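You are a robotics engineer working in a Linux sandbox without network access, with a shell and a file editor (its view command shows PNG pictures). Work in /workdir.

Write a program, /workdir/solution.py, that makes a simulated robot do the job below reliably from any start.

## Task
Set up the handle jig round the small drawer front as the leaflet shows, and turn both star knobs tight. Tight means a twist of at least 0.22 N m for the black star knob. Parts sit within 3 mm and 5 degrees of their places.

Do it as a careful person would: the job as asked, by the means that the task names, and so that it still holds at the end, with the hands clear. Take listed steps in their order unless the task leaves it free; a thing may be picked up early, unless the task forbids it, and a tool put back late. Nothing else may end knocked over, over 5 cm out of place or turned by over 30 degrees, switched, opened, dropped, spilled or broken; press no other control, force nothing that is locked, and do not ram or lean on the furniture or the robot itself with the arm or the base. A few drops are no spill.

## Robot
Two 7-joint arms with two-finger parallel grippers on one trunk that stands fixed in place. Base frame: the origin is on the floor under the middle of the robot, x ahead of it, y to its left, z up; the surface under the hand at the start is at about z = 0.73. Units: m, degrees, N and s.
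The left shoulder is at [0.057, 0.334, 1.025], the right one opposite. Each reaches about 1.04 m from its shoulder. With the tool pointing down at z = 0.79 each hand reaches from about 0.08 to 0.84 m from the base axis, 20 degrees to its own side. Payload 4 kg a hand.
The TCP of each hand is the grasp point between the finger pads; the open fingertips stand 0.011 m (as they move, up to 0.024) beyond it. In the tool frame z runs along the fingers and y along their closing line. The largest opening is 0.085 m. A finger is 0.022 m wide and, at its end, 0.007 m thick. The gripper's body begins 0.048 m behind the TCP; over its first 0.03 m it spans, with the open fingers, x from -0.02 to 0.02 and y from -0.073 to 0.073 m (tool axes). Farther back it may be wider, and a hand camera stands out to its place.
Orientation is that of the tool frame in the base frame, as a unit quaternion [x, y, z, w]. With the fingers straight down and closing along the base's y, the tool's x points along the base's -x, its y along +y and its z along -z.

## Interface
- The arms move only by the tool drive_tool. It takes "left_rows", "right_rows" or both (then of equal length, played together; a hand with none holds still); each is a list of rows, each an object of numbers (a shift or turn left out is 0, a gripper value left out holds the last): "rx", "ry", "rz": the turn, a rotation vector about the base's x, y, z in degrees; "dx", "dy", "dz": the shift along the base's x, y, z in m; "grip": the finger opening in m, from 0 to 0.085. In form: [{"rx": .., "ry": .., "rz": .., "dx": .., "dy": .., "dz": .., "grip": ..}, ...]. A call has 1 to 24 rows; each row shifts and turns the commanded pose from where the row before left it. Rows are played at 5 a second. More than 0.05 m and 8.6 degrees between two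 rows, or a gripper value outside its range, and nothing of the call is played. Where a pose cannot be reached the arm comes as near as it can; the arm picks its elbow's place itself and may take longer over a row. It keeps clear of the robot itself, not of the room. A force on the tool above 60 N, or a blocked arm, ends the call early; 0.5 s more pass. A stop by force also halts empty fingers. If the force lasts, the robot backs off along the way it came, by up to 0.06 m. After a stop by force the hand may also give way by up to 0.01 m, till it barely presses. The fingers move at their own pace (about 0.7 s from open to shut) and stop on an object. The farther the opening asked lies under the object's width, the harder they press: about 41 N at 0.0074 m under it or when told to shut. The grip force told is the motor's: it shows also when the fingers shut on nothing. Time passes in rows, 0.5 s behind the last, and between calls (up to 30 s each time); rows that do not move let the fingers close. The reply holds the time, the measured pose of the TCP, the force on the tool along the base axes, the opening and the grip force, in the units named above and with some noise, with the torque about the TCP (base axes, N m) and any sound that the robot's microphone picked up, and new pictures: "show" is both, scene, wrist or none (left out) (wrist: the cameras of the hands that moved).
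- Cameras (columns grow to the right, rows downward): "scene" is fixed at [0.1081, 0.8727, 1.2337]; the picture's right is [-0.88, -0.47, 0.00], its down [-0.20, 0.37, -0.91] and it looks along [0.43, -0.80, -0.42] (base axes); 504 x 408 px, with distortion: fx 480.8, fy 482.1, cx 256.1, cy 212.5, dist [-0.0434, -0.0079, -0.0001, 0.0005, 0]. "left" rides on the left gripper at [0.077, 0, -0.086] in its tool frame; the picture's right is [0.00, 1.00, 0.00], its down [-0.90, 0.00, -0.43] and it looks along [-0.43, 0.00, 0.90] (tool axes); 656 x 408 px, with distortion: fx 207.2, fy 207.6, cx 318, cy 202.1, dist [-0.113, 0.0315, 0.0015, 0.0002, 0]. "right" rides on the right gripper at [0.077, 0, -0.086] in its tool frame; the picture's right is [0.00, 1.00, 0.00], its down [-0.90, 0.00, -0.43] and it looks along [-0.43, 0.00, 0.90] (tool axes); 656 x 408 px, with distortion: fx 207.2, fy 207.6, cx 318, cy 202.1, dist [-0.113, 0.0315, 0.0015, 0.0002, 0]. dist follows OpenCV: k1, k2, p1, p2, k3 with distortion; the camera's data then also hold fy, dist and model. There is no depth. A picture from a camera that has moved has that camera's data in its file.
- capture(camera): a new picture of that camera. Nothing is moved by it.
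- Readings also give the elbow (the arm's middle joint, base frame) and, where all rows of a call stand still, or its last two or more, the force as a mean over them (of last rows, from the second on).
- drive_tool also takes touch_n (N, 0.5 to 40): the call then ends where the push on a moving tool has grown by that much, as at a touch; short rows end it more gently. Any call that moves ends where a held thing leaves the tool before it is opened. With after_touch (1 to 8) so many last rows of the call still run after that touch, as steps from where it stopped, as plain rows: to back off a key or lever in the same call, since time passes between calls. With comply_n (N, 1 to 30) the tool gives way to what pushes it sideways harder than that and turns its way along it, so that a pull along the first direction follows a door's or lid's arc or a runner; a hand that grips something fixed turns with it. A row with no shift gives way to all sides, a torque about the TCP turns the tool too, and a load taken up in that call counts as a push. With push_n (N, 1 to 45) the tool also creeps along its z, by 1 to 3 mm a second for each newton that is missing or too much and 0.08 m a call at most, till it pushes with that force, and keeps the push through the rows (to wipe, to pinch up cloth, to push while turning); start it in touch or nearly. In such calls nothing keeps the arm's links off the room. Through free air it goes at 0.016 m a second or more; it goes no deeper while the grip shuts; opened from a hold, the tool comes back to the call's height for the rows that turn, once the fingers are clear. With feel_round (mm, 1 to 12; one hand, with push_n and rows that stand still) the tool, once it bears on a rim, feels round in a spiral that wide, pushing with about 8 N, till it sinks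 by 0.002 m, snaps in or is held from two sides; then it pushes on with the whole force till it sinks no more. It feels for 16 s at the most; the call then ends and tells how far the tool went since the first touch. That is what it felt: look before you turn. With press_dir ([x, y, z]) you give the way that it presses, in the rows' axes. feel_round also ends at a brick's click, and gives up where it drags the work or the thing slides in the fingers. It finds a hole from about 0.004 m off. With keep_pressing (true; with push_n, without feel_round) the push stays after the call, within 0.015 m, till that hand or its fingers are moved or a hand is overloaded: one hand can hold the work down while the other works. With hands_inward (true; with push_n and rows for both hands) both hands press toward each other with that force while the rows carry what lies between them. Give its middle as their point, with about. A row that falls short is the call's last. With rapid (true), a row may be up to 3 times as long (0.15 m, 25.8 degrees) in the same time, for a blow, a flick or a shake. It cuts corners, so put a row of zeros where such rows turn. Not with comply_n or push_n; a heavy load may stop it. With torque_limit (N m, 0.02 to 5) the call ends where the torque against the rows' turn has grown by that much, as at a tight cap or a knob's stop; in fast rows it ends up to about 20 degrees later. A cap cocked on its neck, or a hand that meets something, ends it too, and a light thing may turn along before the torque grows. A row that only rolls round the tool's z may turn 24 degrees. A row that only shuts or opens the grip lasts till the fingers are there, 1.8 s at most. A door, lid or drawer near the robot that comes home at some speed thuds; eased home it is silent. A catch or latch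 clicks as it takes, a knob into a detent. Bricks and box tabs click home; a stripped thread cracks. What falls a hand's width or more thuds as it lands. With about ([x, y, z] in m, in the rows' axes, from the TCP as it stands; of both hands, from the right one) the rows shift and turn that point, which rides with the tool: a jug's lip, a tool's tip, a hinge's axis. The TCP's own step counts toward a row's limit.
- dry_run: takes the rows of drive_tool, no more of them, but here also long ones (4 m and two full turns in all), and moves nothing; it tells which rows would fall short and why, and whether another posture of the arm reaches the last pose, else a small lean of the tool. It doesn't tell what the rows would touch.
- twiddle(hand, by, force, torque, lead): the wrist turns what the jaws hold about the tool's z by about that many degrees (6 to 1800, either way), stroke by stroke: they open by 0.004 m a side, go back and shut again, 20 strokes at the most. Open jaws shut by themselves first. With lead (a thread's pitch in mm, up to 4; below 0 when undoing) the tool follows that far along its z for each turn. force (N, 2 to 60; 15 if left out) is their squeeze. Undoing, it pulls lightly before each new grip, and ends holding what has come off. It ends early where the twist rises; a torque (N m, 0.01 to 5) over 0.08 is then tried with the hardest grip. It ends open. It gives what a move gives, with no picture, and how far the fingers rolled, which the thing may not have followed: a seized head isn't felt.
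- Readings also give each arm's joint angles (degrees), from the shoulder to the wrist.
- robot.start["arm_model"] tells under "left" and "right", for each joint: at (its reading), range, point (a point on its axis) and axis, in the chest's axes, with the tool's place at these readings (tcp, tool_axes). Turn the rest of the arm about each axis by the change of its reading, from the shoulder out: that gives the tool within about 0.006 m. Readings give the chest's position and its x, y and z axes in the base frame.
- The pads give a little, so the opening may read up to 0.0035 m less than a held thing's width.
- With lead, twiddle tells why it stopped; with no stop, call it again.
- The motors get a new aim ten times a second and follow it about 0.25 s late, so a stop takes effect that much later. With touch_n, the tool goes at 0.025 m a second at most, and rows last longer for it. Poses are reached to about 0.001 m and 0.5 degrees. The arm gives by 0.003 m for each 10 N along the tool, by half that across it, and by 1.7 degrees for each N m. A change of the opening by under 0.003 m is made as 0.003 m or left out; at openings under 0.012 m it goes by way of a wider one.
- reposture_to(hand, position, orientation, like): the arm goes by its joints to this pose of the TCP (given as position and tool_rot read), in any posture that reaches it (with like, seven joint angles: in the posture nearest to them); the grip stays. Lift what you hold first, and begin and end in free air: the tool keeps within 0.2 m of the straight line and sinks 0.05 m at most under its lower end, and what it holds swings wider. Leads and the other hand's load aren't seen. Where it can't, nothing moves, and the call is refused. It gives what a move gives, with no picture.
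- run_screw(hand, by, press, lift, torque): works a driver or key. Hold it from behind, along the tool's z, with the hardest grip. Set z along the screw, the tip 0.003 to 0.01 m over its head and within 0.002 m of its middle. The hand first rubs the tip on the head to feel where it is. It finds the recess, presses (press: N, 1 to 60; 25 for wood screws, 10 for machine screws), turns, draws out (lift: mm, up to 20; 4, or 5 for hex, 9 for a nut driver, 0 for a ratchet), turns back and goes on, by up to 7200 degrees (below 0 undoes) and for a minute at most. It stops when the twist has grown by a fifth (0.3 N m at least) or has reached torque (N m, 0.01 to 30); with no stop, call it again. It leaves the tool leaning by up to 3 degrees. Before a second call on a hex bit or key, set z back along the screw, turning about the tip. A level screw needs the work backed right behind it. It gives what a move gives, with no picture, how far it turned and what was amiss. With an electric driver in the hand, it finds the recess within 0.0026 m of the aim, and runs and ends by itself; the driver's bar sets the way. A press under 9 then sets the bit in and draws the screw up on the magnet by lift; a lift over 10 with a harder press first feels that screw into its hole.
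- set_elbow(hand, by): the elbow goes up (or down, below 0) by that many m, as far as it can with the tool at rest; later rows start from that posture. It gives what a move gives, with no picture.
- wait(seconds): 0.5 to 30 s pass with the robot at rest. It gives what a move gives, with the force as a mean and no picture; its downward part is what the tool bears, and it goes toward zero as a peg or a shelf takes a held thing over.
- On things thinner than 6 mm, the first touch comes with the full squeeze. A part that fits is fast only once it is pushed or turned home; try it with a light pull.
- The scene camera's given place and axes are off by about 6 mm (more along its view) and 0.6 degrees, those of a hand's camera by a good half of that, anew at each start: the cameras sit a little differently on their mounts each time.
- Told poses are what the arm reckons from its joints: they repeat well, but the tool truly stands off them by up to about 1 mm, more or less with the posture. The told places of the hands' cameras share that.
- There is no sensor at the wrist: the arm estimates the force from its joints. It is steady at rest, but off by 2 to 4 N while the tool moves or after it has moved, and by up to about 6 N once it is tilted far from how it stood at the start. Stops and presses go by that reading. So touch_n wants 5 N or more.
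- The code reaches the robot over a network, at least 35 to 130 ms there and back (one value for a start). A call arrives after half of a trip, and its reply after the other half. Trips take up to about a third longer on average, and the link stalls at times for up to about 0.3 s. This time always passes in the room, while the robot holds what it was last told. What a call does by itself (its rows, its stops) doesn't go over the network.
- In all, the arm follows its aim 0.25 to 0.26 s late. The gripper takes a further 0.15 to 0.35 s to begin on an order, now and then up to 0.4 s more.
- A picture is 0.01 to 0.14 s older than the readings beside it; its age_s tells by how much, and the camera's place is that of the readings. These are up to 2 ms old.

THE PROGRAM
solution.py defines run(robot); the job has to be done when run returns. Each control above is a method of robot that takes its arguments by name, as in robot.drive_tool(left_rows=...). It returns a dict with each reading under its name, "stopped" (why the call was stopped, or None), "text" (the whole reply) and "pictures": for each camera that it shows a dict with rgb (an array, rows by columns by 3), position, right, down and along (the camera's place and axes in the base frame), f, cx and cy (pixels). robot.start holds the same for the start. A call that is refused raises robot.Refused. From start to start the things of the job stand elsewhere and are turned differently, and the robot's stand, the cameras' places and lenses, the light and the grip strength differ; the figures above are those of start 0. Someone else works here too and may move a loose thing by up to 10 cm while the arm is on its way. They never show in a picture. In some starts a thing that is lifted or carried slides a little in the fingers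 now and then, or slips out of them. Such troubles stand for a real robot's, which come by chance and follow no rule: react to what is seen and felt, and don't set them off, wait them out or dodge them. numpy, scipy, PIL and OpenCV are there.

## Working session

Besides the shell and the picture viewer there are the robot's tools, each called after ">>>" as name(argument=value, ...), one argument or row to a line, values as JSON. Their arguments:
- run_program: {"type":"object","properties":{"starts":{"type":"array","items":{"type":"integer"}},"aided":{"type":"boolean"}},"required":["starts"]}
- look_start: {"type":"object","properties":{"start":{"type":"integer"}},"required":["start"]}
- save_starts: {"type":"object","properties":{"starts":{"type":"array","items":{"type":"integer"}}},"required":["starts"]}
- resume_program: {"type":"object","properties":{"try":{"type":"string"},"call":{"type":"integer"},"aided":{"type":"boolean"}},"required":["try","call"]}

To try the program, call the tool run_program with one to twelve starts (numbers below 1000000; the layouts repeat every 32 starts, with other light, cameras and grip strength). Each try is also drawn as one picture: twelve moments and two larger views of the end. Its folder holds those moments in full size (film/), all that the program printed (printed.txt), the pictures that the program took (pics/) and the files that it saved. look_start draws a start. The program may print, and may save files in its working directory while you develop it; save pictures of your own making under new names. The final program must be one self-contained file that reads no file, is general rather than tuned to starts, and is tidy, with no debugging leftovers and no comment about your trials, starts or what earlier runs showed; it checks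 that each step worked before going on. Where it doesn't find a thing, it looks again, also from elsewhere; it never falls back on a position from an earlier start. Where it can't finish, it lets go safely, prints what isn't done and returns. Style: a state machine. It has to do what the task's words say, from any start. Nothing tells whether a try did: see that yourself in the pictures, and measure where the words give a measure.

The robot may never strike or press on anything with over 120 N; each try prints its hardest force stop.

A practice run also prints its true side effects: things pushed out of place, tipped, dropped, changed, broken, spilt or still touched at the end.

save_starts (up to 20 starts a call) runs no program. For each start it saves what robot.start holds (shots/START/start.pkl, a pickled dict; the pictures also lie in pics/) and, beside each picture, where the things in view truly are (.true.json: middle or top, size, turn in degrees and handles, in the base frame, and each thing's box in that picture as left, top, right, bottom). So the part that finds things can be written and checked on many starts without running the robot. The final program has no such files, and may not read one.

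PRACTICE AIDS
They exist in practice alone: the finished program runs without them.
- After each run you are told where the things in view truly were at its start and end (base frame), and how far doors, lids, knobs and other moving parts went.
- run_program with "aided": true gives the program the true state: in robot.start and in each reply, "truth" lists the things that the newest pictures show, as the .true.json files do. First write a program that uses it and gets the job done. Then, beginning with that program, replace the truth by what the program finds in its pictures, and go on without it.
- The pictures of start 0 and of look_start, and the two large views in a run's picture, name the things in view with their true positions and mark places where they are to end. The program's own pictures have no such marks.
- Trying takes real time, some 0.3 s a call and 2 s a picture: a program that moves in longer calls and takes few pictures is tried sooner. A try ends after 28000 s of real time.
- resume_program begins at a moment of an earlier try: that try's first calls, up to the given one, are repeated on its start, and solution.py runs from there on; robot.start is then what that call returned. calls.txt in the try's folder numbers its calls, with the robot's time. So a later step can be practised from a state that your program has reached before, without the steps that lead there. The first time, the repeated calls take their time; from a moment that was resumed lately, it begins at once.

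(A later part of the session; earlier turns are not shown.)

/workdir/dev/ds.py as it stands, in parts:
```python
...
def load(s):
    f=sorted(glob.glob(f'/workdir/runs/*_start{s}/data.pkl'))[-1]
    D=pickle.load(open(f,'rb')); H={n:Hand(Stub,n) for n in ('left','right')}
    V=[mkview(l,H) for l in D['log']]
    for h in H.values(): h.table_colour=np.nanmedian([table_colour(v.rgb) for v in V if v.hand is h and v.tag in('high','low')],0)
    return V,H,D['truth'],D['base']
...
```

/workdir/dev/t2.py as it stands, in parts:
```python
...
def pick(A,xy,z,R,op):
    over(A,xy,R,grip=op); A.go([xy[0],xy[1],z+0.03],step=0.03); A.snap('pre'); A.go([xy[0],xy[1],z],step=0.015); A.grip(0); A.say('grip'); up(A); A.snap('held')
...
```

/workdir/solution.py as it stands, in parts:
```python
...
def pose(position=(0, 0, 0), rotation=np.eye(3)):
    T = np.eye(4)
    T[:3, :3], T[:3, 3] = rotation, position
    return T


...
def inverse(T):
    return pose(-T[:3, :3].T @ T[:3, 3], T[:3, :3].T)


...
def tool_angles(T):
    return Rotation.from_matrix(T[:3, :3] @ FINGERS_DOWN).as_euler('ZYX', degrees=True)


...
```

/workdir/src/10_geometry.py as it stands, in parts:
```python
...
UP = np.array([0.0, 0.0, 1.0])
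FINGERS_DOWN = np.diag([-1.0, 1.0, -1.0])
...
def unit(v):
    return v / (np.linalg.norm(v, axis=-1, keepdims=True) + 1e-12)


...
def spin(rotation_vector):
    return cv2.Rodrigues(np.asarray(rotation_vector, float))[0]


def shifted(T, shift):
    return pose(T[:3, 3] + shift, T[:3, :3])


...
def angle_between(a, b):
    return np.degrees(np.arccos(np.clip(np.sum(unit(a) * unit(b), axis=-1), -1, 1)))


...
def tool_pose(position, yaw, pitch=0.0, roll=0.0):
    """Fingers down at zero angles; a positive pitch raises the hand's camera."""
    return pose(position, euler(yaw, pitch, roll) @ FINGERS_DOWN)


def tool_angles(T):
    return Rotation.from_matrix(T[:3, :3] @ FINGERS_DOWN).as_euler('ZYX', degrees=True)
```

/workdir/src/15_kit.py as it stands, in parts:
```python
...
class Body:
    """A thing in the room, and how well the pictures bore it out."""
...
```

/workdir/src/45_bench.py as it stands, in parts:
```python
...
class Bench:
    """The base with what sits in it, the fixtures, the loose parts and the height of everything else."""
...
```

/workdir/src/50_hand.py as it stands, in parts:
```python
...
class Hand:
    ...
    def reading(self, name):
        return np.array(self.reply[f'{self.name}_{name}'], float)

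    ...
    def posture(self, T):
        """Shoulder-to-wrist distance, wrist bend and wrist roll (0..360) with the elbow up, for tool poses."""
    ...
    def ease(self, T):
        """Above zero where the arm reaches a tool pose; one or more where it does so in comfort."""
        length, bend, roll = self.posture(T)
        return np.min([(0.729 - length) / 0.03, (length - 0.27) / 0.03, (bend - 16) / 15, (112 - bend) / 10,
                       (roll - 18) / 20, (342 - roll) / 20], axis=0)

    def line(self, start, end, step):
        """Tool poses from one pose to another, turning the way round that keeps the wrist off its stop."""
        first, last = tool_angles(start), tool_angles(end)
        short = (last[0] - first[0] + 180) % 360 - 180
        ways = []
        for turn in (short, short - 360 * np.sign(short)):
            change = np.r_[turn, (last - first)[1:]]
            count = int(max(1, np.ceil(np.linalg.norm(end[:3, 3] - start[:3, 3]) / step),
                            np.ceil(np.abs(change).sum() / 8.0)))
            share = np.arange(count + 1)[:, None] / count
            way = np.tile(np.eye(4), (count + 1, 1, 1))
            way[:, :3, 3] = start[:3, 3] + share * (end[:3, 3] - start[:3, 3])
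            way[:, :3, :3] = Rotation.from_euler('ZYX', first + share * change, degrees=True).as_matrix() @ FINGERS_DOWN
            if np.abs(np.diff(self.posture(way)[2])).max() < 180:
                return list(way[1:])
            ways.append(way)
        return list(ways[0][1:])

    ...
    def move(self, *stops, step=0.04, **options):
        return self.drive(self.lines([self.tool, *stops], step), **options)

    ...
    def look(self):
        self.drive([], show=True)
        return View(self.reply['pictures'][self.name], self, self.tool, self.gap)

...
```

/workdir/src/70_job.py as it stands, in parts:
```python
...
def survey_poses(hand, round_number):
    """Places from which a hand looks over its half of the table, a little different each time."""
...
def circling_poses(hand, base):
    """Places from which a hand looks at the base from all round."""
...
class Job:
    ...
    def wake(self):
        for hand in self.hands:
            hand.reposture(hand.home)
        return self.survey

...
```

```bash
cd /workdir && ls runs | tail -40 | tr '\n' ' '; echo; ls shots/0 shots/0/pics; python -c "
import json
t=json.load(open('shots/20/pics/000_left.true.json'))
print(json.dumps(t)[:1800])"; head -30 runs/009_start32/calls.txt; cat dev/sheet.py
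```

```text
002_start1 004_start0 005_start0 006_start0 007_start0 007_start1 007_start32 008_start32 009_start32 010_start32 011_start0 011_start11 011_start12 011_start14 011_start18 011_start19 011_start2 011_start20 011_start27 011_start31 011_start4 011_start5 
shots/0:
pics
start.pkl

shots/0/pics:
000_left.json
000_left.png
000_left.true.json
000_right.json
000_right.png
000_right.true.json
000_scene.json
000_scene.png
000_scene.true.json
{"time_s": 0.0, "things": [{"name": "brass dog", "centre": [0.906, 0.306, 0.747], "size": [0.02, 0.02, 0.034], "yaw": 179.0, "tilt": 0, "foot_top_z": [0.73, 0.763], "box": [369, 297, 378, 310]}, {"name": "brass dog", "centre": [0.397, 0.157, 0.747], "size": [0.02, 0.02, 0.034], "yaw": 134.0, "tilt": 0, "foot_top_z": [0.73, 0.763], "box": [323, 120, 334, 131]}, {"name": "brass dog", "centre": [0.639, 0.146, 0.74], "size": [0.02, 0.02, 0.034], "yaw": 28.0, "tilt": 83, "foot_top_z": [0.726, 0.753], "box": [315, 224, 328, 233]}, {"name": "brass dog", "centre": [0.482, 0.161, 0.747], "size": [0.02, 0.02, 0.034], "yaw": 98.0, "tilt": 0, "foot_top_z": [0.73, 0.763], "box": [325, 161, 335, 173]}, {"name": "silver drill bush", "centre": [0.679, 0.353, 0.74], "size": [0.021, 0.02, 0.023], "yaw": -160.0, "tilt": 90, "foot_top_z": [0.73, 0.75]}, {"name": "silver drill bush", "centre": [0.571, 0.304, 0.741], "size": [0.021, 0.02, 0.023], "yaw": -122.0, "tilt": 0, "foot_top_z": [0.73, 0.753], "box": [385, 199, 395, 210]}, {"name": "black drill bush", "centre": [0.572, 0.146, 0.741], "size": [0.021, 0.02, 0.023], "yaw": 60.0, "tilt": 0, "foot_top_z": [0.73, 0.753], "box": [317, 200, 326, 210]}, {"name": "small drawer front", "centre": [0.454, -0.309, 0.739], "size": [0.17, 0.056, 0.018], "yaw": 43.0, "tilt": 0, "foot_top_z": [0.73, 0.748], "box":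 [75, 116, 163, 191]}, {"name": "dowelled fence", "centre": [0.665, -0.432, 0.746], "size": [0.14, 0.02, 0.031], "yaw": 175.0, "tilt": 0, "foot_top_z": [0.73, 0.761], "box": [90, 213, 121, 260]}, {"name": "red guide bar", "centre": [0.447, -0.066, 0.736], "size": [0.29, 0.04, 0.012], "yaw": -96.0, "tilt": 0, "foot_top_z": [0.73, 0.742], "box": [155, 131, 291, 169]}, {"name": "spacer block", "centre": [0.737, -0.182, 0.739], "size": [0.032, 0.0
1 3.4 s reposture_to
2 7.0 s reposture_to
3 9.0 s drive_tool
4 10.4 s drive_tool
5 11.9 s drive_tool
6 13.1 s drive_tool
7 14.2 s drive_tool
8 16.0 s drive_tool
9 16.8 s drive_tool
10 17.8 s drive_tool
11 19.7 s drive_tool
12 21.4 s drive_tool
13 24.1 s drive_tool
14 26.1 s drive_tool
15 27.2 s drive_tool
16 29.1 s drive_tool
17 30.0 s drive_tool
18 31.0 s drive_tool
19 33.1 s drive_tool
20 35.3 s drive_tool
21 36.3 s drive_tool
22 37.2 s drive_tool
23 38.2 s drive_tool
24 40.9 s drive_tool
25 41.9 s drive_tool
26 43.0 s drive_tool
27 45.4 s drive_tool
28 46.5 s drive_tool
29 48.7 s drive_tool
30 50.7 s drive_tool
import sys; sys.path.insert(0,'/workdir/dev')
from cam import *
def sheet(ims,cols,name,s=1):
    h=max(i.shape[0] for i in ims); w=max(i.shape[1] for i in ims)
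    rows=(len(ims)+cols-1)//cols
    S=np.zeros((rows*h,cols*w,3),np.uint8)
    for k,i in enumerate(ims): S[k//cols*h:k//cols*h+i.shape[0],k%cols*w:k%cols*w+i.shape[1]]=i
    save(name,S,s)
if __name__=='__main__':
    L=pickle.load(open(sys.argv[1],'rb'))
    idx=eval(sys.argv[2]); sheet([L[i]['pic']['rgb'] for i in idx],int(sys.argv[3]),'o',float(sys.argv[4]))
```

```bash
cd /workdir && cat > dev/hook.py <<'EOF'


# ======== DEV HOOK ========
import pickle, zlib, base64, time as _time, traceback, builtins
np.set_printoptions(precision=1, suppress=True, linewidth=200)
_KINDS = {k.name: k for k in globals().values() if isinstance(k, Kind)}
_LOG = None
def log(*a):
    builtins.print(*a, file=_LOG, flush=True)
def print(*a):
    builtins.print(f'[{_R.n}]', *a); log('!!', *a)
def fmt(T):
    e = Rotation.from_matrix(T[:3, :3]).as_euler('ZYX', degrees=True)
    return f'{T[:3, 3] * 1e3} {e}'
def rel(a, b):
    return f'{(a[:3, 3] - b[:3, 3]) * 1e3} {Rotation.from_matrix(a[:3, :3] @ b[:3, :3].T).as_rotvec(degrees=True)}'
class Wrap:
    def __init__(s, robot, n=0):
        s.r, s.n, s.start, s.Refused, s.pics, s.truth = robot, n, robot.start, robot.Refused, [], None
    def __getattr__(s, name):
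        f = getattr(s.r, name)
        def call(**a):
            try: r = f(**a)
            except Exception as e:
                log('  REFUSED', name, str(e)[:300]); raise
            s.n += 1
            h = a.get('hand') or ('left' if 'left_rows' in a else 'right')
            opts = {k: v for k, v in a.items() if not k.endswith('rows') and k not in ('hand', 'like', 'position', 'orientation')}
            n = len(a.get(h + '_rows', []))
            T = pose(r[h + '_position'], Rotation.from_quat(r[h + '_tool_rot']).as_matrix())
            extra = [l for l in r['text'].split('\n') if any(w in l for w in ('short', 'sound', 'felt', 'twist', 'rolled', 'left the', 'reach'))]
            log(f'  {s.n} t{r["t"]:.0f} {h[0]} {name if name != "drive_tool" else n} {opts or ""} {T[:3, 3] * 1e3} {tool_angles(T)} F{np.array(r[h + "_contact_force"])} g{r[h + "_finger_gap"] * 1e3:.1f}', r['stopped'] or '', ' / '.join(extra)[:400])
            if r.get('truth'): s.truth = r['truth']
            for cam, p in (r.get('pictures') or {}).items():
                s.pics.append(dict(n=s.n, hand=cam, tool=pose(r[cam + '_position'], Rotation.from_quat(r[cam + '_tool_rot']).as_matrix()), gap=r[cam + '_finger_gap'], pic={k: v for k, v in p.items() if k != 'rgb'}, truth=r.get('truth')))
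            return r
        return call
def dump(J):
    b = J.bench
    d = dict(hands=[(h.mount, h.calibrated, h.table_colour) for h in J.hands], surveys=J.surveys, setbacks=J.setbacks)
    if b: d.update(base=b.base.T, seen=[s.seen for s in b.slots], fixtures=[(x.kind.name, x.T) for x in b.fixtures], loose=[(x.kind.name, x.T, x.score) for x in b.loose], ground=b.ground)
    return zlib.compress(pickle.dumps(d))
def undump(J, z):
    d = pickle.loads(zlib.decompress(z))
    for h, (h.mount, h.calibrated, h.table_colour) in [(h, x) for h, x in zip(J.hands, d['hands'])][:0]: pass
    for h, x in zip(J.hands, d['hands']): h.mount, h.calibrated, h.table_colour = x
    J.surveys, J.setbacks = d['surveys'], d['setbacks']
    if 'base' in d:
        b = J.bench = Bench(Body(BASE, d['base'])); b.ground = d['ground']
        for s, x in zip(b.slots, d['seen']): s.seen = x
        b.fixtures = [Body(_KINDS[n], T) for n, T in d['fixtures']]; b.loose = [Body(_KINDS[n], T, sc) for n, T, sc in d['loose']]
def _spy(owner, name, show):
    f = getattr(owner, name) if owner else globals()[name]
    def g(*a, **k):
        r = f(*a, **k)
        try: log('   >', name, show(r, *a, **k))
        except Exception as e: log('   >', name, 'spy failed', e)
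        return r
    setattr(owner, name, g) if owner else globals().__setitem__(name, g)
_spy(None, 'fit_held', lambda r, kind, T, *a, **k: f'{kind.name} {r[1]:.2f} moved {rel(r[0], T)} at {fmt(r[0])}')
_spy(Bench, 'refresh', lambda r, b, view, part: f'{r} {part.score:.2f} {fmt(part.T)}')
_spy(Bench, 'locate', lambda r, b, slot, *a: f'{fmt(r)}')
_spy(Bench, 'measure', lambda r, b, slot, *a: f'{slot.kind.name} {r[1]:.2f} off {rel(inverse(b.base.T) @ r[0], slot.local)}')
_spy(None, 'plan_route', lambda r, *a: 'NONE' if r is None else f'{len(r)} z{r[1][2, 3] * 1e3:.0f}')
RESUME = None
STOP = None
def run(robot):
    global _LOG, _R
    _LOG = open('log.txt', 'w'); _R = Wrap(robot, RESUME[0] if RESUME else 0)
    J = Job(_R); state = J.wake; states = {}; t0 = _time.time()
    if RESUME:
        undump(J, base64.b85decode(RESUME[2])); state = getattr(J, RESUME[1])
    try:
        while state:
            name = state.__name__
            if name in ('choose', 'tighten', 'survey', 'inspect'): states[_R.n, name] = dump(J)
            log(f'== {name} @{_R.n} {_time.time() - t0:.0f}s')
            if STOP and STOP(J, name): break
            state = state()
            if name == 'survey' and J.bench:
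                for x in [J.bench.base] + J.bench.fixtures + J.bench.loose: log('    ', x.kind.name, f'{x.score:.2f}', fmt(x.T))
            if name in ('choose', 'approach') and J.plan:
                p = J.plan; log(f'   plan {p.hand.name} {p.body.kind.name} cost {p.cost:.2f} pick {p.pick[:3, 3] * 1e3} {tool_angles(p.pick)} open {p.opening * 1e3:.0f} goal {fmt(p.goal)} slot {p.slot is not None} drop {p.drop * 1e3:.1f}')
    except Exception:
        builtins.print(traceback.format_exc()[-1500:]); log(traceback.format_exc())
    builtins.print(f'{_R.n} calls, {len(_R.pics)} pics, {_time.time() - t0:.0f}s')
    pickle.dump(dict(states=states, pics=_R.pics), open('dev.pkl', 'wb'))
EOF
sed -i '/for h, (h.mount, h.calibrated/d' dev/hook.py
cat > build.sh <<'EOF'
#!/bin/bash
# usage: build.sh [final] | build.sh dev [RUN_DIR CALL STATE] 
cd /workdir
cat src/[0-9]*.py > solution.py
if [ "$1" = dev ]; then
  cat dev/hook.py >> solution.py
  if [ -n "$2" ]; then
    python - "$2" "$3" "$4" >> solution.py <<'PY'
import sys,pickle,base64
d=pickle.load(open(f'runs/{sys.argv[1]}/dev.pkl','rb'))['states']; n=int(sys.argv[2])
k=[k for k in d if k[0]==n][-1]
print('RESUME =',(n,sys.argv[3] or k[1],base64.b85encode(d[k])))
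PY
  fi
fi
python -c "import ast;ast.parse(open('solution.py').read())" && wc solution.py
EOF
chmod +x build.sh; ./build.sh dev
```

```text
 1503  9318 76238 solution.py
```

>>> run_program(
  starts=[1],
  aided=true,
)

```text
start 1: the program ran to its end; ended at 5390 s after 3097 calls; force stops 0; side effects: none; picture: runs/012_start1/film.png
truly, at the start (base frame, m): brass dog middle [0.43, 0.305, 0.747], turned 155.0 degrees; brass dog middle [0.432, 0.107, 0.747], turned 30.0 degrees; brass dog middle [0.391, 0.378, 0.747], turned -42.0 degrees; brass dog middle [0.444, 0.171, 0.747], turned 6.0 degrees; silver drill bush middle [0.474, 0.398, 0.741], turned -49.0 degrees; silver drill bush middle [0.617, 0.259, 0.741], turned 6.0 degrees; black drill bush middle [0.512, 0.253, 0.741], turned -110.0 degrees; small drawer front middle [0.389, -0.257, 0.739], turned 178.0 degrees; dowelled fence middle [0.472, -0.047, 0.746], turned 89.0 degrees; red guide bar middle [0.725, 0.06, 0.746], turned -90.0 degrees; spacer block middle [0.454, -0.17, 0.739], turned 132.0 degrees; thick washer middle [0.735, 0.355, 0.766], turned -90.0 degrees; spacer block middle [0.722, -0.189, 0.739], turned -119.0 degrees; thick washer middle [0.735, 0.295, 0.766], turned -90.0 degrees; black star knob middle [0.798, -0.178, 0.74], turned 110.0 degrees; black star knob middle [0.721, -0.338, 0.74], turned -160.0 degrees
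truly, at the end (base frame, m): brass dog middle [0.629, 0.005, 0.753], turned 128.0 degrees; brass dog middle [0.629, 0.115, 0.753], turned 50.0 degrees; brass dog middle [0.59, -0.035, 0.753], turned -82.0 degrees; brass dog middle [0.59, 0.156, 0.753], turned 20.0 degrees; silver drill bush middle [0.474, 0.398, 0.741], turned -49.0 degrees; silver drill bush middle [0.617, 0.259, 0.741], turned 6.0 degrees; black drill bush middle [0.512, 0.253, 0.741], turned -110.0 degrees; small drawer front middle [0.389, -0.257, 0.739], turned 178.0 degrees; dowelled fence middle [0.552, 0.06, 0.756], turned 90.0 degrees; red guide bar middle [0.725, 0.06, 0.746], turned -90.0 degrees; spacer block middle [0.454, -0.17, 0.739], turned 132.0 degrees; thick washer middle [0.735, 0.355, 0.766], turned -90.0 degrees; spacer block middle [0.722, -0.189, 0.739], turned -119.0 degrees; thick washer middle [0.735, 0.295, 0.766], turned -90.0 degrees; black star knob middle [0.798, -0.178, 0.74], turned 110.0 degrees; black star knob middle [0.721, -0.338, 0.74], turned -160.0 degrees
[224] The fingers met something above the drawer front.
[320] The fingers met something above the drawer front.
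[416] The fingers met something above the drawer front.
[512] The fingers met something above the drawer front.
[608] The fingers met something above the drawer front.
[704] The fingers met something above the drawer front.
[799] The fingers met something above the drawer front.
[895] The fingers met something above the drawer front.
[991] The fingers met something above the drawer front.
[1086] The fingers met something above the drawer front.
[1182] The fingers met something above the drawer front.
[1278] The fingers met something above the drawer front.
[1373] The fingers met something above the drawer front.
[1469] The fingers met something above the drawer front.
[1565] The fingers met something above the drawer front.
[1660] The fingers met something above the drawer front.
[1756] The fingers met something above the drawer front.
[1852] The fingers met something above the drawer front.
[1947] The fingers met something above the drawer front.
[2043] The fingers met something above the drawer front.
[2139] The fingers met something above the drawer front.
[2234] The fingers met something above the drawer front.
[2330] The fingers met something above the drawer front.
[2426] The fingers met something above the drawer front.
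[2521] The fingers met something above the drawer front.
[2617] The fingers met something above the drawer front.
[2713] The fingers met something above the drawer front.
[2808] The fingers met something above the drawer front.
[2904] The fingers met something above the drawer front.
[3000] The fingers met something above the drawer front.
[3095] The fingers met something above the drawer front.
[3097] Not done: the drawer front of step 4 is not in place; the spacer block of step 5 is not in place; the spacer block of step 5 is not in place; the guide bar of step 6 is not in place; the black bush of step 7 is not in place; the silver bush of step 7 is not in place; the silver bush of step 7 is not in place; the washer of step 8 is not in place; the washer of step 8 is not in place; the star knob of step 9 is not in place; the star knob of step 9 is not in place; a star knob is not tight; a star knob is not tight.
3097 calls, 1291 pics, 2170s
```

```bash
cd /workdir; grep -n "^==" runs/012_start1/log.txt | head -45 | awk '{printf "%s %s %s | ", $2,$3,$4}'; echo; awk '/^== choose/{c++} c==1' runs/012_start1/log.txt | cut -c1-230 | head -70
```

```text
wake @0 0s | survey @2 2s | choose @88 75s | approach @88 79s | grasp @90 83s | carry @98 87s | align @99 88s | insert @100 89s | release @107 93s | choose @112 96s | approach @112 99s | grasp @114 102s | carry @121 106s | align @122 107s | insert @127 111s | release @134 115s | choose @139 118s | approach @139 120s | grasp @141 122s | carry @149 127s | align @150 128s | insert @156 132s | release @163 137s | choose @168 140s | approach @168 141s | grasp @170 143s | carry @178 147s | align @179 149s | insert @180 150s | release @187 154s | choose @192 158s | approach @192 158s | grasp @194 160s | carry @202 164s | align @203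 164s | insert @204 165s | release @211 168s | choose @216 171s | approach @216 171s | grasp @218 173s | survey @224 175s | choose @312 236s | approach @312 237s | grasp @314 239s | survey @320 241s | 
== choose @88 75s
   plan left brass dog cost 0.10 pick [444.  170.6 775.2] [68.1  0.  -0. ] open 36 goal [589.9 156.  752.7] [81.4 -0.  -0.1] slot True drop 0.0
== approach @88 79s
   > plan_route 3 z820
  89 t158 l 8  [444.  171.7 820.6] [68.7  0.1  0.3] F[ 1.2 -0.6 -0.6] g36.0  
  90 t160 l 1 {'show': 'wrist'} [443.  170.9 819.6] [68.7  0.1  0.3] F[ 3.  -0.5  0.4] g36.0  
   > refresh True 0.64 [443.4 170.6 746.8] [31.8 -0.   0. ]
   plan left brass dog cost 0.11 pick [443.4 170.6 775.2] [63.7 -0.   0. ] open 36 goal [590.8 155.7 752.8] [79.8 -0.  -0.1] slot True drop 0.0
== grasp @90 83s
  91 t161 l 1  [444.1 170.5 820.7] [63.6 -0.3 -0. ] F[ 0.5 -0.8  1.4] g36.0  
  92 t162 l 3  [442.6 170.6 799.3] [63.6  0.1 -0.4] F[-0.1 -0.3  1.7] g36.0  
  93 t163 l 1  [444.4 170.1 800.4] [63.6  0.2  0.4] F[ 0.9  0.6 -0.7] g36.0  
  94 t164 l 1  [443.6 170.8 799.4] [63.6 -0.2  0.1] F[1.1 1.2 1.6] g36.0  
  95 t166 l 7 {'touch_n': 7.0} [443.4 170.9 775.1] [64.1  0.1 -0.4] F[1.1 0.1 1.4] g36.0  
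  96 t168 l 2  [443.3 170.8 775. ] [64.1  0.1 -0.4] F[1.2 0.6 1.6] g19.5  
  97 t169 l 4  [443.4 171.1 805.5] [64.1  0.1 -0.4] F[ 0.8 -0.8 -1.8] g19.5  
  98 t170 l 1 {'show': 'wrist'} [443.3 170.9 805.2] [64.1  0.1 -0.4] F[ 0.8 -1.  -1.9] g19.5  
   > fit_held brass dog 0.62 moved [-0.1  0.4  0.4] [ 0.1 -0.1 -0. ] at [443.3 171.1 777.4] [64.1 -0.1 -0.4]
== carry @98 87s
   > plan_route 3 z809
  99 t172 l 5  [591.1 155.6 807.3] [79.6  0.3 -0. ] F[-0.1  0.4 -1.1] g19.5  
== align @99 88s
  100 t172 l 1 {'show': 'wrist'} [590.6 155.6 808.2] [79.5  0.1 -0.2] F[-0.3  0.1 -0.3] g19.5  
   > fit_held brass dog 0.59 moved [ 0.2 -0.6  0.6] [ 0.  0. -0.] at [590.7 155.2 781. ] [79.5 -0.  -0.2]
   > locate [590.3 156.2 752.8] [-0.1 -0.1  0. ]
== insert @100 89s
  101 t173 l 1  [590.4 156.3 806.3] [78.   0.6  0.2] F[ 0.3  0.9 -1.3] g19.5  
  102 t174 l 1  [590.1 156.3 805.9] [77.5  0.2 -0.3] F[-0.5  1.2  0.2] g19.5  
  103 t175 l 1  [590.7 156.5 806.1] [77.5 -0.2  0.1] F[0.5 1.  0.2] g19.5  
  104 t176 l 1  [590.4 156.5 801.2] [78.   0.1 -0.2] F[ 1.1 -0.4 -0.8] g19.5  
  105 t177 l 1  [590.1 156.4 800.9] [77.5  0.1 -0.2] F[ 0.2  0.5 -0.6] g19.5  
  106 t178 l 1  [590.1 156.4 800.7] [77.5  0.1 -0.2] F[ 0.3  0.5 -0.7] g19.5  
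  107 t181 l 13 {'touch_n': 7.0} [590.1 156.  780.9] [77.5  0.1 -0.2] F[ 1.3 -0.3  1.8] g19.5 stopped in row 13 (left hand): the force on the tool changed by as much as was asked; the commanded pose now lies on the row's line, as 
== release @107 93s
  108 t182 l 2  [590.2 156.3 780.6] [77.8  0.1  0.4] F[0.7 1.9 0.8] g26.9  
  109 t184 l 4  [590.2 156.8 826.3] [77.8  0.   0.3] F[ 0.8  0.6 -1. ] g26.9  
  110 t185 l 1 {'show': 'wrist'} [590.3 156.6 825.8] [77.8  0.1  0.4] F[ 1.   0.6 -1. ] g26.9  
   > plan_route 3 z851
  111 t186 l 2  [638.8 146.4 850.8] [77.8  0.2  0.1] F[ 0.3  0.7 -0.6] g85.1  
  112 t187 l 1 {'show': 'wrist'} [638.8 146.4 850.9] [77.8  0.2  0.1] F[ 0.4  0.5 -0.6] g85.1  
   > measure brass dog 0.73 off [-0.1  0.4 -0.5] [-0.5 -0.6 -2.6]
```

```bash
cd /workdir && awk '/^== choose/{c++} c==6' runs/012_start1/log.txt | cut -c1-330 | head -24; grep measure runs/012_start1/log.txt;  awk '/^== survey/{c++} c==1' runs/012_start1/log.txt | grep "^     " | head -22
```

```text
== choose @216 171s
   plan left drawer front cost 1.42 pick [ 388.3 -256.3  761.6] [-2. -0. -0.] open 72 goal [589.8  60.  763.4] [-0.1 -0.1  0. ] slot True drop 6.7
== approach @216 171s
   > plan_route 3 z807
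  217 t330 l 12  [ 414.4 -218.7  812.6] [9.1 0.1 0.2] F[0.4 0.1 0.4] g72.3  left hand out of reach, approached as far as the arm can: row 11 (row 11: the arm would meet the other arm; short by 0.015 m and 4.0 degrees)
  218 t331 l 1 {'show': 'wrist'} [ 414.6 -218.3  812.3] [9.2 0.1 0.2] F[ 0.4 -0.5  1.2] g72.3  
   > refresh True 0.79 [ 388.8 -256.7  739. ] [87.8 -0.  -0. ]
   plan left drawer front cost 1.32 pick [ 388.8 -256.7  761.6] [-2.2 -0.   0. ] open 72 goal [589.8  60.  763.4] [179.9   0.1  -0. ] slot True drop 6.7
== grasp @218 173s
  219 t332 l 2  [ 414.6 -218.3  812.4] [9.2 0.1 0.2] F[ 0.4 -0.3  1. ] g72.3  left hand out of reach, approached as far as the arm can: row 1 (row 1: the arm would meet the other arm; short by 0.023 m and 6.0 degrees)
  220 t333 l 6  [ 414.6 -218.3  812.4] [9.2 0.1 0.2] F[ 0.3 -0.5  1.1] g72.3  left hand out of reach, approached as far as the arm can: row 1 (row 1: the arm would meet the other arm; short by 0.009 m and 2.0 degrees)
  221 t334 l 6  [ 414.6 -218.3  812.4] [9.2 0.1 0.2] F[ 0.4 -0.5  1. ] g72.3  left hand out of reach, approached as far as the arm can: row 1 (row 1: the arm would meet the other arm; short by 0.009 m and 2.0 degrees)
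  222 t335 l 6  [ 414.6 -218.3  812.4] [9.2 0.1 0.2] F[ 0.5 -0.5  1.2] g72.3  left hand out of reach, approached as far as the arm can: row 1 (row 1: the arm would meet the other arm; short by 0.009 m and 2.0 degrees)
  223 t338 l 18 {'touch_n': 7.0} [ 410.4 -223.7  803.8] [7.5 0.2 0.1] F[0.4 1.4 2. ] g72.3  left hand out of reach, approached as far as the arm can: row 4 (row 4: the arm would meet the other arm; short by 0.004 m and 1.0 degrees)
  224 t338 l 2  [ 410.5 -223.7  804.1] [7.5 0.2 0.1] F[0.2 1.4 2.2] g72.3  left hand out of reach, approached as far as the arm can: row 1 (row 1: the arm would meet the other arm; short by 0.02 m and 5.0 degrees)
!! The fingers met something above the drawer front.
== survey @224 175s
   > plan_route 3 z1020
  225 t342 l 16  [ 379.3  360.1 1020.2] [89.8 -0.1 -0.1] F[ 0.5 -0.1 -0.8] g85.1  
  226 t348 l reposture_to  [ 379.9  360.1 1020.2] [89.8 -0.1 -0.1] F[ 0.5  0.  -0.8] g85.1  
  227 t349 l 4  [ 339.6  399.8 1020.2] [115.    0.2   0.1] F[2.  0.5 1.3] g85.1  
  228 t350 l 1 {'show': 'wrist'} [ 339.9  400.  1020.2] [114.9   0.1   0.1] F[1.9 0.5 0.3] g85.1  
  229 t353 l 7  [ 460.5  181.1 1099.4] [135.1  -0.   -0.1] F[ 0.4  0.2 -1.1] g85.1  
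  230 t354 l 1 {'show': 'wrist'} [ 461.   180.  1099.5] [135.   -0.   -0.1] F[ 0.4  0.7 -0.1] g85.1  
   > measure brass dog 0.73 off [-0.1  0.4 -0.5] [-0.5 -0.6 -2.6]
   > measure brass dog 0.72 off [0.3 0.2 0.7] [-0.6  0.1  1.8]
   > measure brass dog 0.73 off [ 0.4 -0.1 -0.7] [-0.9 -0.3  0.6]
   > measure brass dog 0.70 off [-0.4 -0.2 -0.3] [-1.  -0.6  0.6]
   > measure fence 0.72 off [-0.1  1.  -1. ] [-0.5  0.3  0. ]
  738 t1230 r 12  [ 438.7 -376.6  959.4] [-106.8   -0.4    0.4] F[ 1.1 -2.   0.4] g85.1 stopped in row 11 (right hand): the arm was blocked (upper arm on something outside); the commanded pose is now the measured one 
  1025 t1737 r 12  [ 433.4 -377.3  954.8] [-104.5   -0.3    0.5] F[-0.6 -0.2  0.3] g85.1 stopped in row 12 (right hand): the arm was blocked (upper arm on something outside); the commanded pose is now the measured one 
  1312 t2246 r 12  [ 439.9 -376.1  960. ] [-108.2   -0.4    0.1] F[ 2.2  0.7 -0.2] g85.1 stopped in row 11 (right hand): the arm was blocked (upper arm on something outside); the commanded pose is now the measured one 
  1599 t2750 r 12  [ 438.4 -377.5  957.6] [-106.4   -0.8    0.5] F[-0.6 -0.1 -0.5] g85.1 stopped in row 11 (right hand): the arm was blocked (upper arm on something outside); the commanded pose is now the measured one 
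  1886 t3258 r 12  [ 438.6 -375.7  960. ] [-107.1   -0.6    0.1] F[2.2 0.8 0.1] g85.1 stopped in row 11 (right hand): the arm was blocked (upper arm on something outside); the commanded pose is now the measured one 
  2173 t3762 r 12  [ 414.6 -387.   934.2] [-94.8  -0.6   0.5] F[ 0.5 -0.8  1.1] g85.1 stopped in row 12 (right hand): the arm was blocked (upper arm on something outside); the commanded pose is now the measured one 
  2460 t4262 r 12  [ 436.2 -376.5  956.3] [-105.    -0.6    0.2] F[ 0.2 -0.3 -0.2] g85.1 stopped in row 12 (right hand): the arm was blocked (upper arm on something outside); the commanded pose is now the measured one 
  2747 t4765 r 12  [ 432.2 -379.8  954. ] [-104.2   -0.8    0.3] F[-0.3 -2.1  0.7] g85.1 stopped in row 12 (right hand): the arm was blocked (upper arm on something outside); the commanded pose is now the measured one 
  3034 t5269 r 12  [ 435.2 -377.9  955. ] [-105.5   -0.5    0.2] F[-0.6 -0.4  0.4] g85.1 stopped in row 12 (right hand): the arm was blocked (upper arm on something outside); the commanded pose is now the measured one 
     base 0.83 [589.8  60.5 741.9] [-0.1 -0.1 -0. ]
     rack 0.79 [630.3 325.4 742. ] [89.9  0.  -0. ]
     fence stand 0.74 [ 602.1 -209.2  738.5] [-0.2  0.   0. ]
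     guide bar 0.66 [725.4  60.4 745.5] [-0.1 -0.   0. ]
     drawer front 0.82 [ 388.3 -256.3  739. ] [88.  0. -0.]
     fence 0.85 [471.2 -46.4 745.5] [-0.6  0.  -0. ]
     star knob 0.85 [ 720.9 -336.9  740.5] [20.9 -0.   0. ]
     star knob 0.83 [ 798.3 -177.3  740.5] [2.4 0.  0. ]
     spacer block 0.83 [ 721.7 -188.2  739.5] [61.1  0.  -0. ]
     spacer block 0.81 [ 453.5 -169.6  739.5] [42.1  0.  -0. ]
     brass dog 0.74 [432.2 107.8 746.8] [-1.2  0.   0. ]
     brass dog 0.73 [444.  170.6 746.8] [28.8  0.  -0. ]
     brass dog 0.73 [391.3 377.9 746.8] [-9.8  0.   0. ]
     brass dog 0.70 [429.9 305.9 746.8] [6.3 0.  0. ]
     washer 0.84 [735.3 354.9 766.8] [-0. -0. -0.]
     washer 0.83 [735.3 295.  766.6] [-0. -0. -0.]
     silver bush 0.89 [617.2 259.  741.5] [ 0. -0. -0.]
     silver bush 0.86 [474.2 398.3 741.5] [0. 0. 0.]
     black bush 0.63 [512.2 253.2 741.5] [-1.5 -0.   0. ]
```

```bash
cd /workdir && grep -E "^  (72[0-9]|73[0-9]|74[0-3]) " runs/012_start1/log.txt | grep -v show | cut -c1-200; grep -E "stopped|short" runs/012_start1/log.txt | grep -v "other arm\|as much as was asked\|upper arm" | cut -c1-250 | head; grep -E "^  [0-9]+ t" runs/012_start1/log.txt | head -88 | grep -v show | cut -c1-90 | tail -22
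```

```text
  721 t1203 l 4  [670.7 249.3 920.4] [89.8  0.2 -0. ] F[1.1 0.  0. ] g85.1  
  723 t1206 l 4  [679.6 399.4 920.6] [89.8  0.2 -0. ] F[ 1.1 -1.2 -0.2] g85.1  
  725 t1210 l 12  [679.3 339.2 920.4] [-179.8    0.1    0.1] F[0.1 1.6 0.9] g85.1  
  727 t1212 l 6  [499.2 250.3 920.2] [180.    0.2  -0.2] F[ 0.1  1.2 -1. ] g85.1  
  729 t1215 l 5  [330.1 249.4 919.7] [180.   -0.2   0. ] F[ 1.   0.4 -0.9] g85.1  
  731 t1219 l 12  [ 380.2  360.3 1020. ] [90.   0.2 -0.1] F[ 1.  -0.5 -0.6] g85.1  
  732 t1220 r 1  [ 380.8 -359.9 1019.5] [-90.    0.   -0.3] F[ 0.3 -0.3  1.2] g85.1  
  734 t1223 r 7  [ 500.1 -118.5 1100.3] [-110.    -0.1    0.3] F[ 3.1  0.5 -0.7] g85.1  
  736 t1226 r 9  [ 580.2 -330.5 1099.5] [179.9   0.2  -0.3] F[ 0.9 -0.5 -1.2] g85.1  
  738 t1230 r 12  [ 438.7 -376.6  959.4] [-106.8   -0.4    0.4] F[ 1.1 -2.   0.4] g85.1 stopped in row 11 (right hand): the arm was blocked (upper arm on something outside); the commanded pose is now 
  739 t1232 r 4  [ 400.3 -249.8  919.7] [-89.8  -0.1   0.2] F[ 1.6 -0.5  0.3] g85.1  
  741 t1235 r 4  [399.4 -99.  920. ] [-90.1  -0.1  -0.1] F[ 0.1 -1.4 -0.2] g85.1  
  743 t1238 r 7  [ 660.4 -100.7  919.6] [-90.    0.   -0.3] F[0.8 2.3 0.1] g85.1  
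  50 t76 r 5  [ 329.3 -249.5  919.5] [-179.9    0.3    0. ] F[ 0.8 -1.7 -0.6] g85.1  
  52 t80 r 12  [ 379.6 -360.1 1020.7] [-90.    0.2   0.1] F[ 2.  -0.5  0.1] g85.1  
  53 t87 l 24  [570.1  93.4 896.7] [-85.4   0.2  -0.1] F[0.5 0.3 1.6] g85.1  
  54 t88 l 2  [585.5  70.4 886.1] [-70.    0.2   0. ] F[1.5 2.5 1.1] g85.1  
  56 t91 l 10  [522.6  29.6 870.8] [-119.9   24.7   -0. ] F[1.4 1.  1.2] g85.1  
  58 t94 l 9  [528.6  97.2 886.2] [-159.9   -0.     0.2] F[-1.   0.1  0.9] g85.1  
  60 t98 l 8  [512.6 145.3 876.8] [149.7   9.9  -0.3] F[ 0.7 -0.1  0.6] g85.1  
  62 t101 l 8  [562.8 156.4 885.7] [99.8  0.1 -0.2] F[ 0.3  0.4 -0.4] g85.1  
  64 t104 l 6  [586.6 206.2 869.9] [79.9 24.7  0. ] F[-0.5  0.1 -0.5] g85.1  
  66 t106 l 6  [568.4 103.8 892.7] [ 80.  -21.8   0.1] F[0.5 2.  0.4] g85.1  
  68 t110 l 8  [603.6 139.1 886. ] [39.9  0.  -0.4] F[ 2.3  0.8 -0.3] g85.1  
  70 t114 l 9  [ 379.7  360.2 1020.1] [89.8  0.3 -0.2] F[-0.2 -1.   1.2] g85.1  
  71 t120 r 24  [569.   18.7 895.6] [85.1 -0.1  0.1] F[ 1.6 -2.4 -1.6] g85.1  
  72 t121 r 2  [585.   50.7 884.5] [69.9 -0.2  0. ] F[ 1.2 -1.9  0.8] g85.1  
  74 t124 r 10  [522.1  93.  870.4] [119.6  25.1  -0. ] F[ 1.4 -1.7  0. ] g85.1  
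  76 t128 r 9  [527.5  25.6 887.4] [160.5  -0.1  -0.5] F[ 0.8 -1.2  0.4] g85.1  
  78 t131 r 8  [512.1 -23.  877.7] [-150.1   10.1   -0.1] F[ 0.6 -0.9  0.9] g85.1  
  80 t134 r 8  [562.1 -34.7 885.9] [-100.    -0.1   -0.1] F[-0.2 -3.1 -0.1] g85.1  
  82 t136 r 6  [586.8 -84.4 870.1] [-79.9  25.    0.5] F[ 0.4 -1.9  0.7] g85.1  
  84 t139 r 6  [569.7  18.  893.6] [-80.2 -21.6  -0.4] F[ 1.5 -3.2 -0.5] g85.1  
  86 t142 r 8  [603.7 -18.3 885.5] [-39.9   0.2   0.4] F[ 1.6 -1.1 -0.6] g85.1  
  88 t146 r 11  [ 378.6 -360.1 1020.9] [-90.1   0.2  -0.1] F[ 1.1 -1.2 -0.6] g85.1  
```

View /workdir/runs/012_start1/film.png

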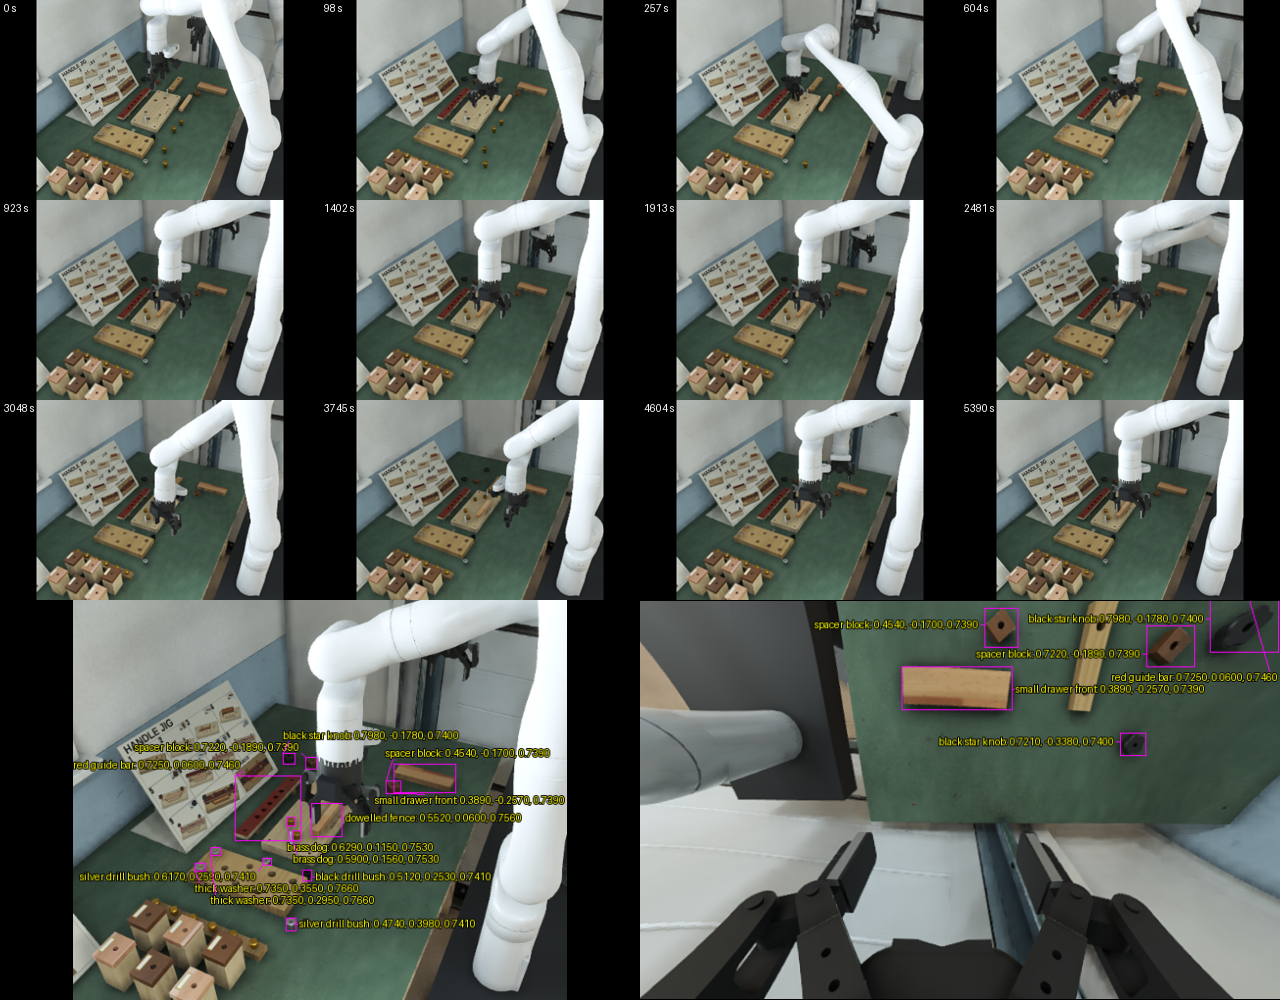

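```bash
cd /workdir && python - <<'EOF'
import re
p='src/10_geometry.py'; s=open(p).read()
s=s.replace('''def tool_angles(T):
    return Rotation.from_matrix(T[:3, :3] @ FINGERS_DOWN).as_euler('ZYX', degrees=True)
''','''def tool_angles(T):
    """How a tool is leant from straight down (a rotation vector's x and y) and its yaw before that, in degrees."""
    lean = unit(np.cross(-UP, T[:3, 2])) * angle_between(-UP, T[:3, 2])
    level = spin(np.radians(-lean)) @ T[:3, :3] @ FINGERS_DOWN
    return np.r_[lean[:2], np.degrees(np.arctan2(level[1, 0], level[0, 0]))]
''')
open(p,'w').write(s)
p='src/50_hand.py'; s=open(p).read()
old=s[s.index("        first, last = tool_angles(start)"):s.index("            if np.abs(np.diff(self.posture(way)")]
new='''        first, last = tool_angles(start), tool_angles(end)
        short = (last[2] - first[2] + 180) % 360 - 180
        ways = []
        for turn in (short, short - 360 * np.sign(short)):
            change = np.r_[(last - first)[:2], turn]
            count = int(max(1, np.ceil(np.linalg.norm(end[:3, 3] - start[:3, 3]) / step),
                            np.ceil((np.linalg.norm(change[:2]) + abs(turn)) / 8.0)))
            share = np.arange(count + 1)[:, None] / count
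            lean, yaw = (Rotation.from_rotvec((first + share * change) * part, degrees=True) for part in (1 - UP, UP))
            way = np.tile(np.eye(4), (count + 1, 1, 1))
            way[:, :3, 3] = start[:3, 3] + share * (end[:3, 3] - start[:3, 3])
            way[:, :3, :3] = (lean * yaw).as_matrix() @ FINGERS_DOWN
'''
s=s.replace(old,new); open(p,'w').write(s)
p='dev/hook.py'; s=open(p).read()
s=s.replace('''g{r[h + "_finger_gap"] * 1e3:.1f}',''','''g{r[h + "_finger_gap"] * 1e3:.1f} E{(np.array(r[h + "_elbow"]) * 1e3).astype(int)}',''')
s=s.replace("STOP = None","STOP = lambda J, name: J.setbacks > 7")
open(p,'w').write(s)
EOF
./build.sh dev; cat >> solution.py <<'EOF'
def run(robot):
    global _LOG,_R
    _LOG=open('log.txt','w'); _R=Wrap(robot); J=Job(_R); J.wake(); L,R=J.hands
    def st(h,tag): log('    ',tag,h.reading('joint angles'),h.reading('elbow')*1e3, np.round(h.posture(h.tool),2))
    st(R,'home')
    for k in range(2):
        for T in survey_poses(R,0): R.move(T); st(R,'')
        R.move(R.home); st(R,'home')
        for T in circling_poses(R,Body(BASE,pose([.59,.06,.742]))): R.move(T); st(R,'c')
        R.move(R.home); st(R,'home')
        if k==0:
            R.call('set_elbow',by=0.2); st(R,'elbow up'); log(R.reply['text'][:300])
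    R.call('set_elbow',by=0.2); st(R,'elbow up')
    for roll in (0,90):
      for h in J.hands:
        T=tool_pose([.47,.13*h.side,.9],90*h.side if True else 0,0)
        T=pose(T[:3,3],spin(np.array([-h.side*np.pi/2,0,0]))@tool_pose([0,0,0],(90+(roll if h is R else 0))*h.side)[:3,:3])
        h.T=T; log('ease',h.ease(T),h.posture(T),T[:3,2],T[:3,0]); h.move(T,grip=.013 if h is L else .036); st(h,'meet')
      L.move(shifted(L.tool,[0,-.13+.026,0])); st(L,'in')
      for y in (.06,.04,.03,.026):
        R.move(pose([.47,-y,.9],R.T[:3,:3]),step=.005,touch_n=8); st(R,'in')
      v=R.look(); v=L.look(); robot.capture(camera='scene')
      for h in J.hands: h.move(h.T)
EOF
```

```text
 1507  9382 76640 solution.py
```

>>> run_program(
  starts=[1],
)

```text
start 1: the program ran to its end; ended at 161 s after 74 calls; force stops 0; side effects: none; picture: runs/013_start1/film.png
truly, at the start (base frame, m): brass dog middle [0.43, 0.305, 0.747], turned 155.0 degrees; brass dog middle [0.432, 0.107, 0.747], turned 30.0 degrees; brass dog middle [0.391, 0.378, 0.747], turned -42.0 degrees; brass dog middle [0.444, 0.171, 0.747], turned 6.0 degrees; silver drill bush middle [0.474, 0.398, 0.741], turned -49.0 degrees; silver drill bush middle [0.617, 0.259, 0.741], turned 6.0 degrees; black drill bush middle [0.512, 0.253, 0.741], turned -110.0 degrees; small drawer front middle [0.389, -0.257, 0.739], turned 178.0 degrees; dowelled fence middle [0.472, -0.047, 0.746], turned 89.0 degrees; red guide bar middle [0.725, 0.06, 0.746], turned -90.0 degrees; spacer block middle [0.454, -0.17, 0.739], turned 132.0 degrees; thick washer middle [0.735, 0.355, 0.766], turned -90.0 degrees; spacer block middle [0.722, -0.189, 0.739], turned -119.0 degrees; thick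 washer middle [0.735, 0.295, 0.766], turned -90.0 degrees; black star knob middle [0.798, -0.178, 0.74], turned 110.0 degrees; black star knob middle [0.721, -0.338, 0.74], turned -160.0 degrees
truly, at the end (base frame, m): brass dog middle [0.43, 0.305, 0.747], turned 155.0 degrees; brass dog middle [0.432, 0.107, 0.747], turned 30.0 degrees; brass dog middle [0.391, 0.378, 0.747], turned -42.0 degrees; brass dog middle [0.444, 0.171, 0.747], turned 6.0 degrees; silver drill bush middle [0.474, 0.398, 0.741], turned -49.0 degrees; silver drill bush middle [0.617, 0.259, 0.741], turned 6.0 degrees; black drill bush middle [0.512, 0.253, 0.741], turned -110.0 degrees; small drawer front middle [0.389, -0.257, 0.739], turned 178.0 degrees; dowelled fence middle [0.472, -0.047, 0.746], turned 89.0 degrees; red guide bar middle [0.725, 0.06, 0.746], turned -90.0 degrees; spacer block middle [0.454, -0.17, 0.739], turned 132.0 degrees; thick washer middle [0.735, 0.355, 0.766], turned -90.0 degrees; spacer block middle [0.722, -0.189, 0.739], turned -119.0 degrees; thick washer middle [0.735, 0.295, 0.766], turned -90.0 degrees; black star knob middle [0.798, -0.178, 0.74], turned 110.0 degrees; black star knob middle [0.721, -0.338, 0.74], turned -160.0 degrees
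```

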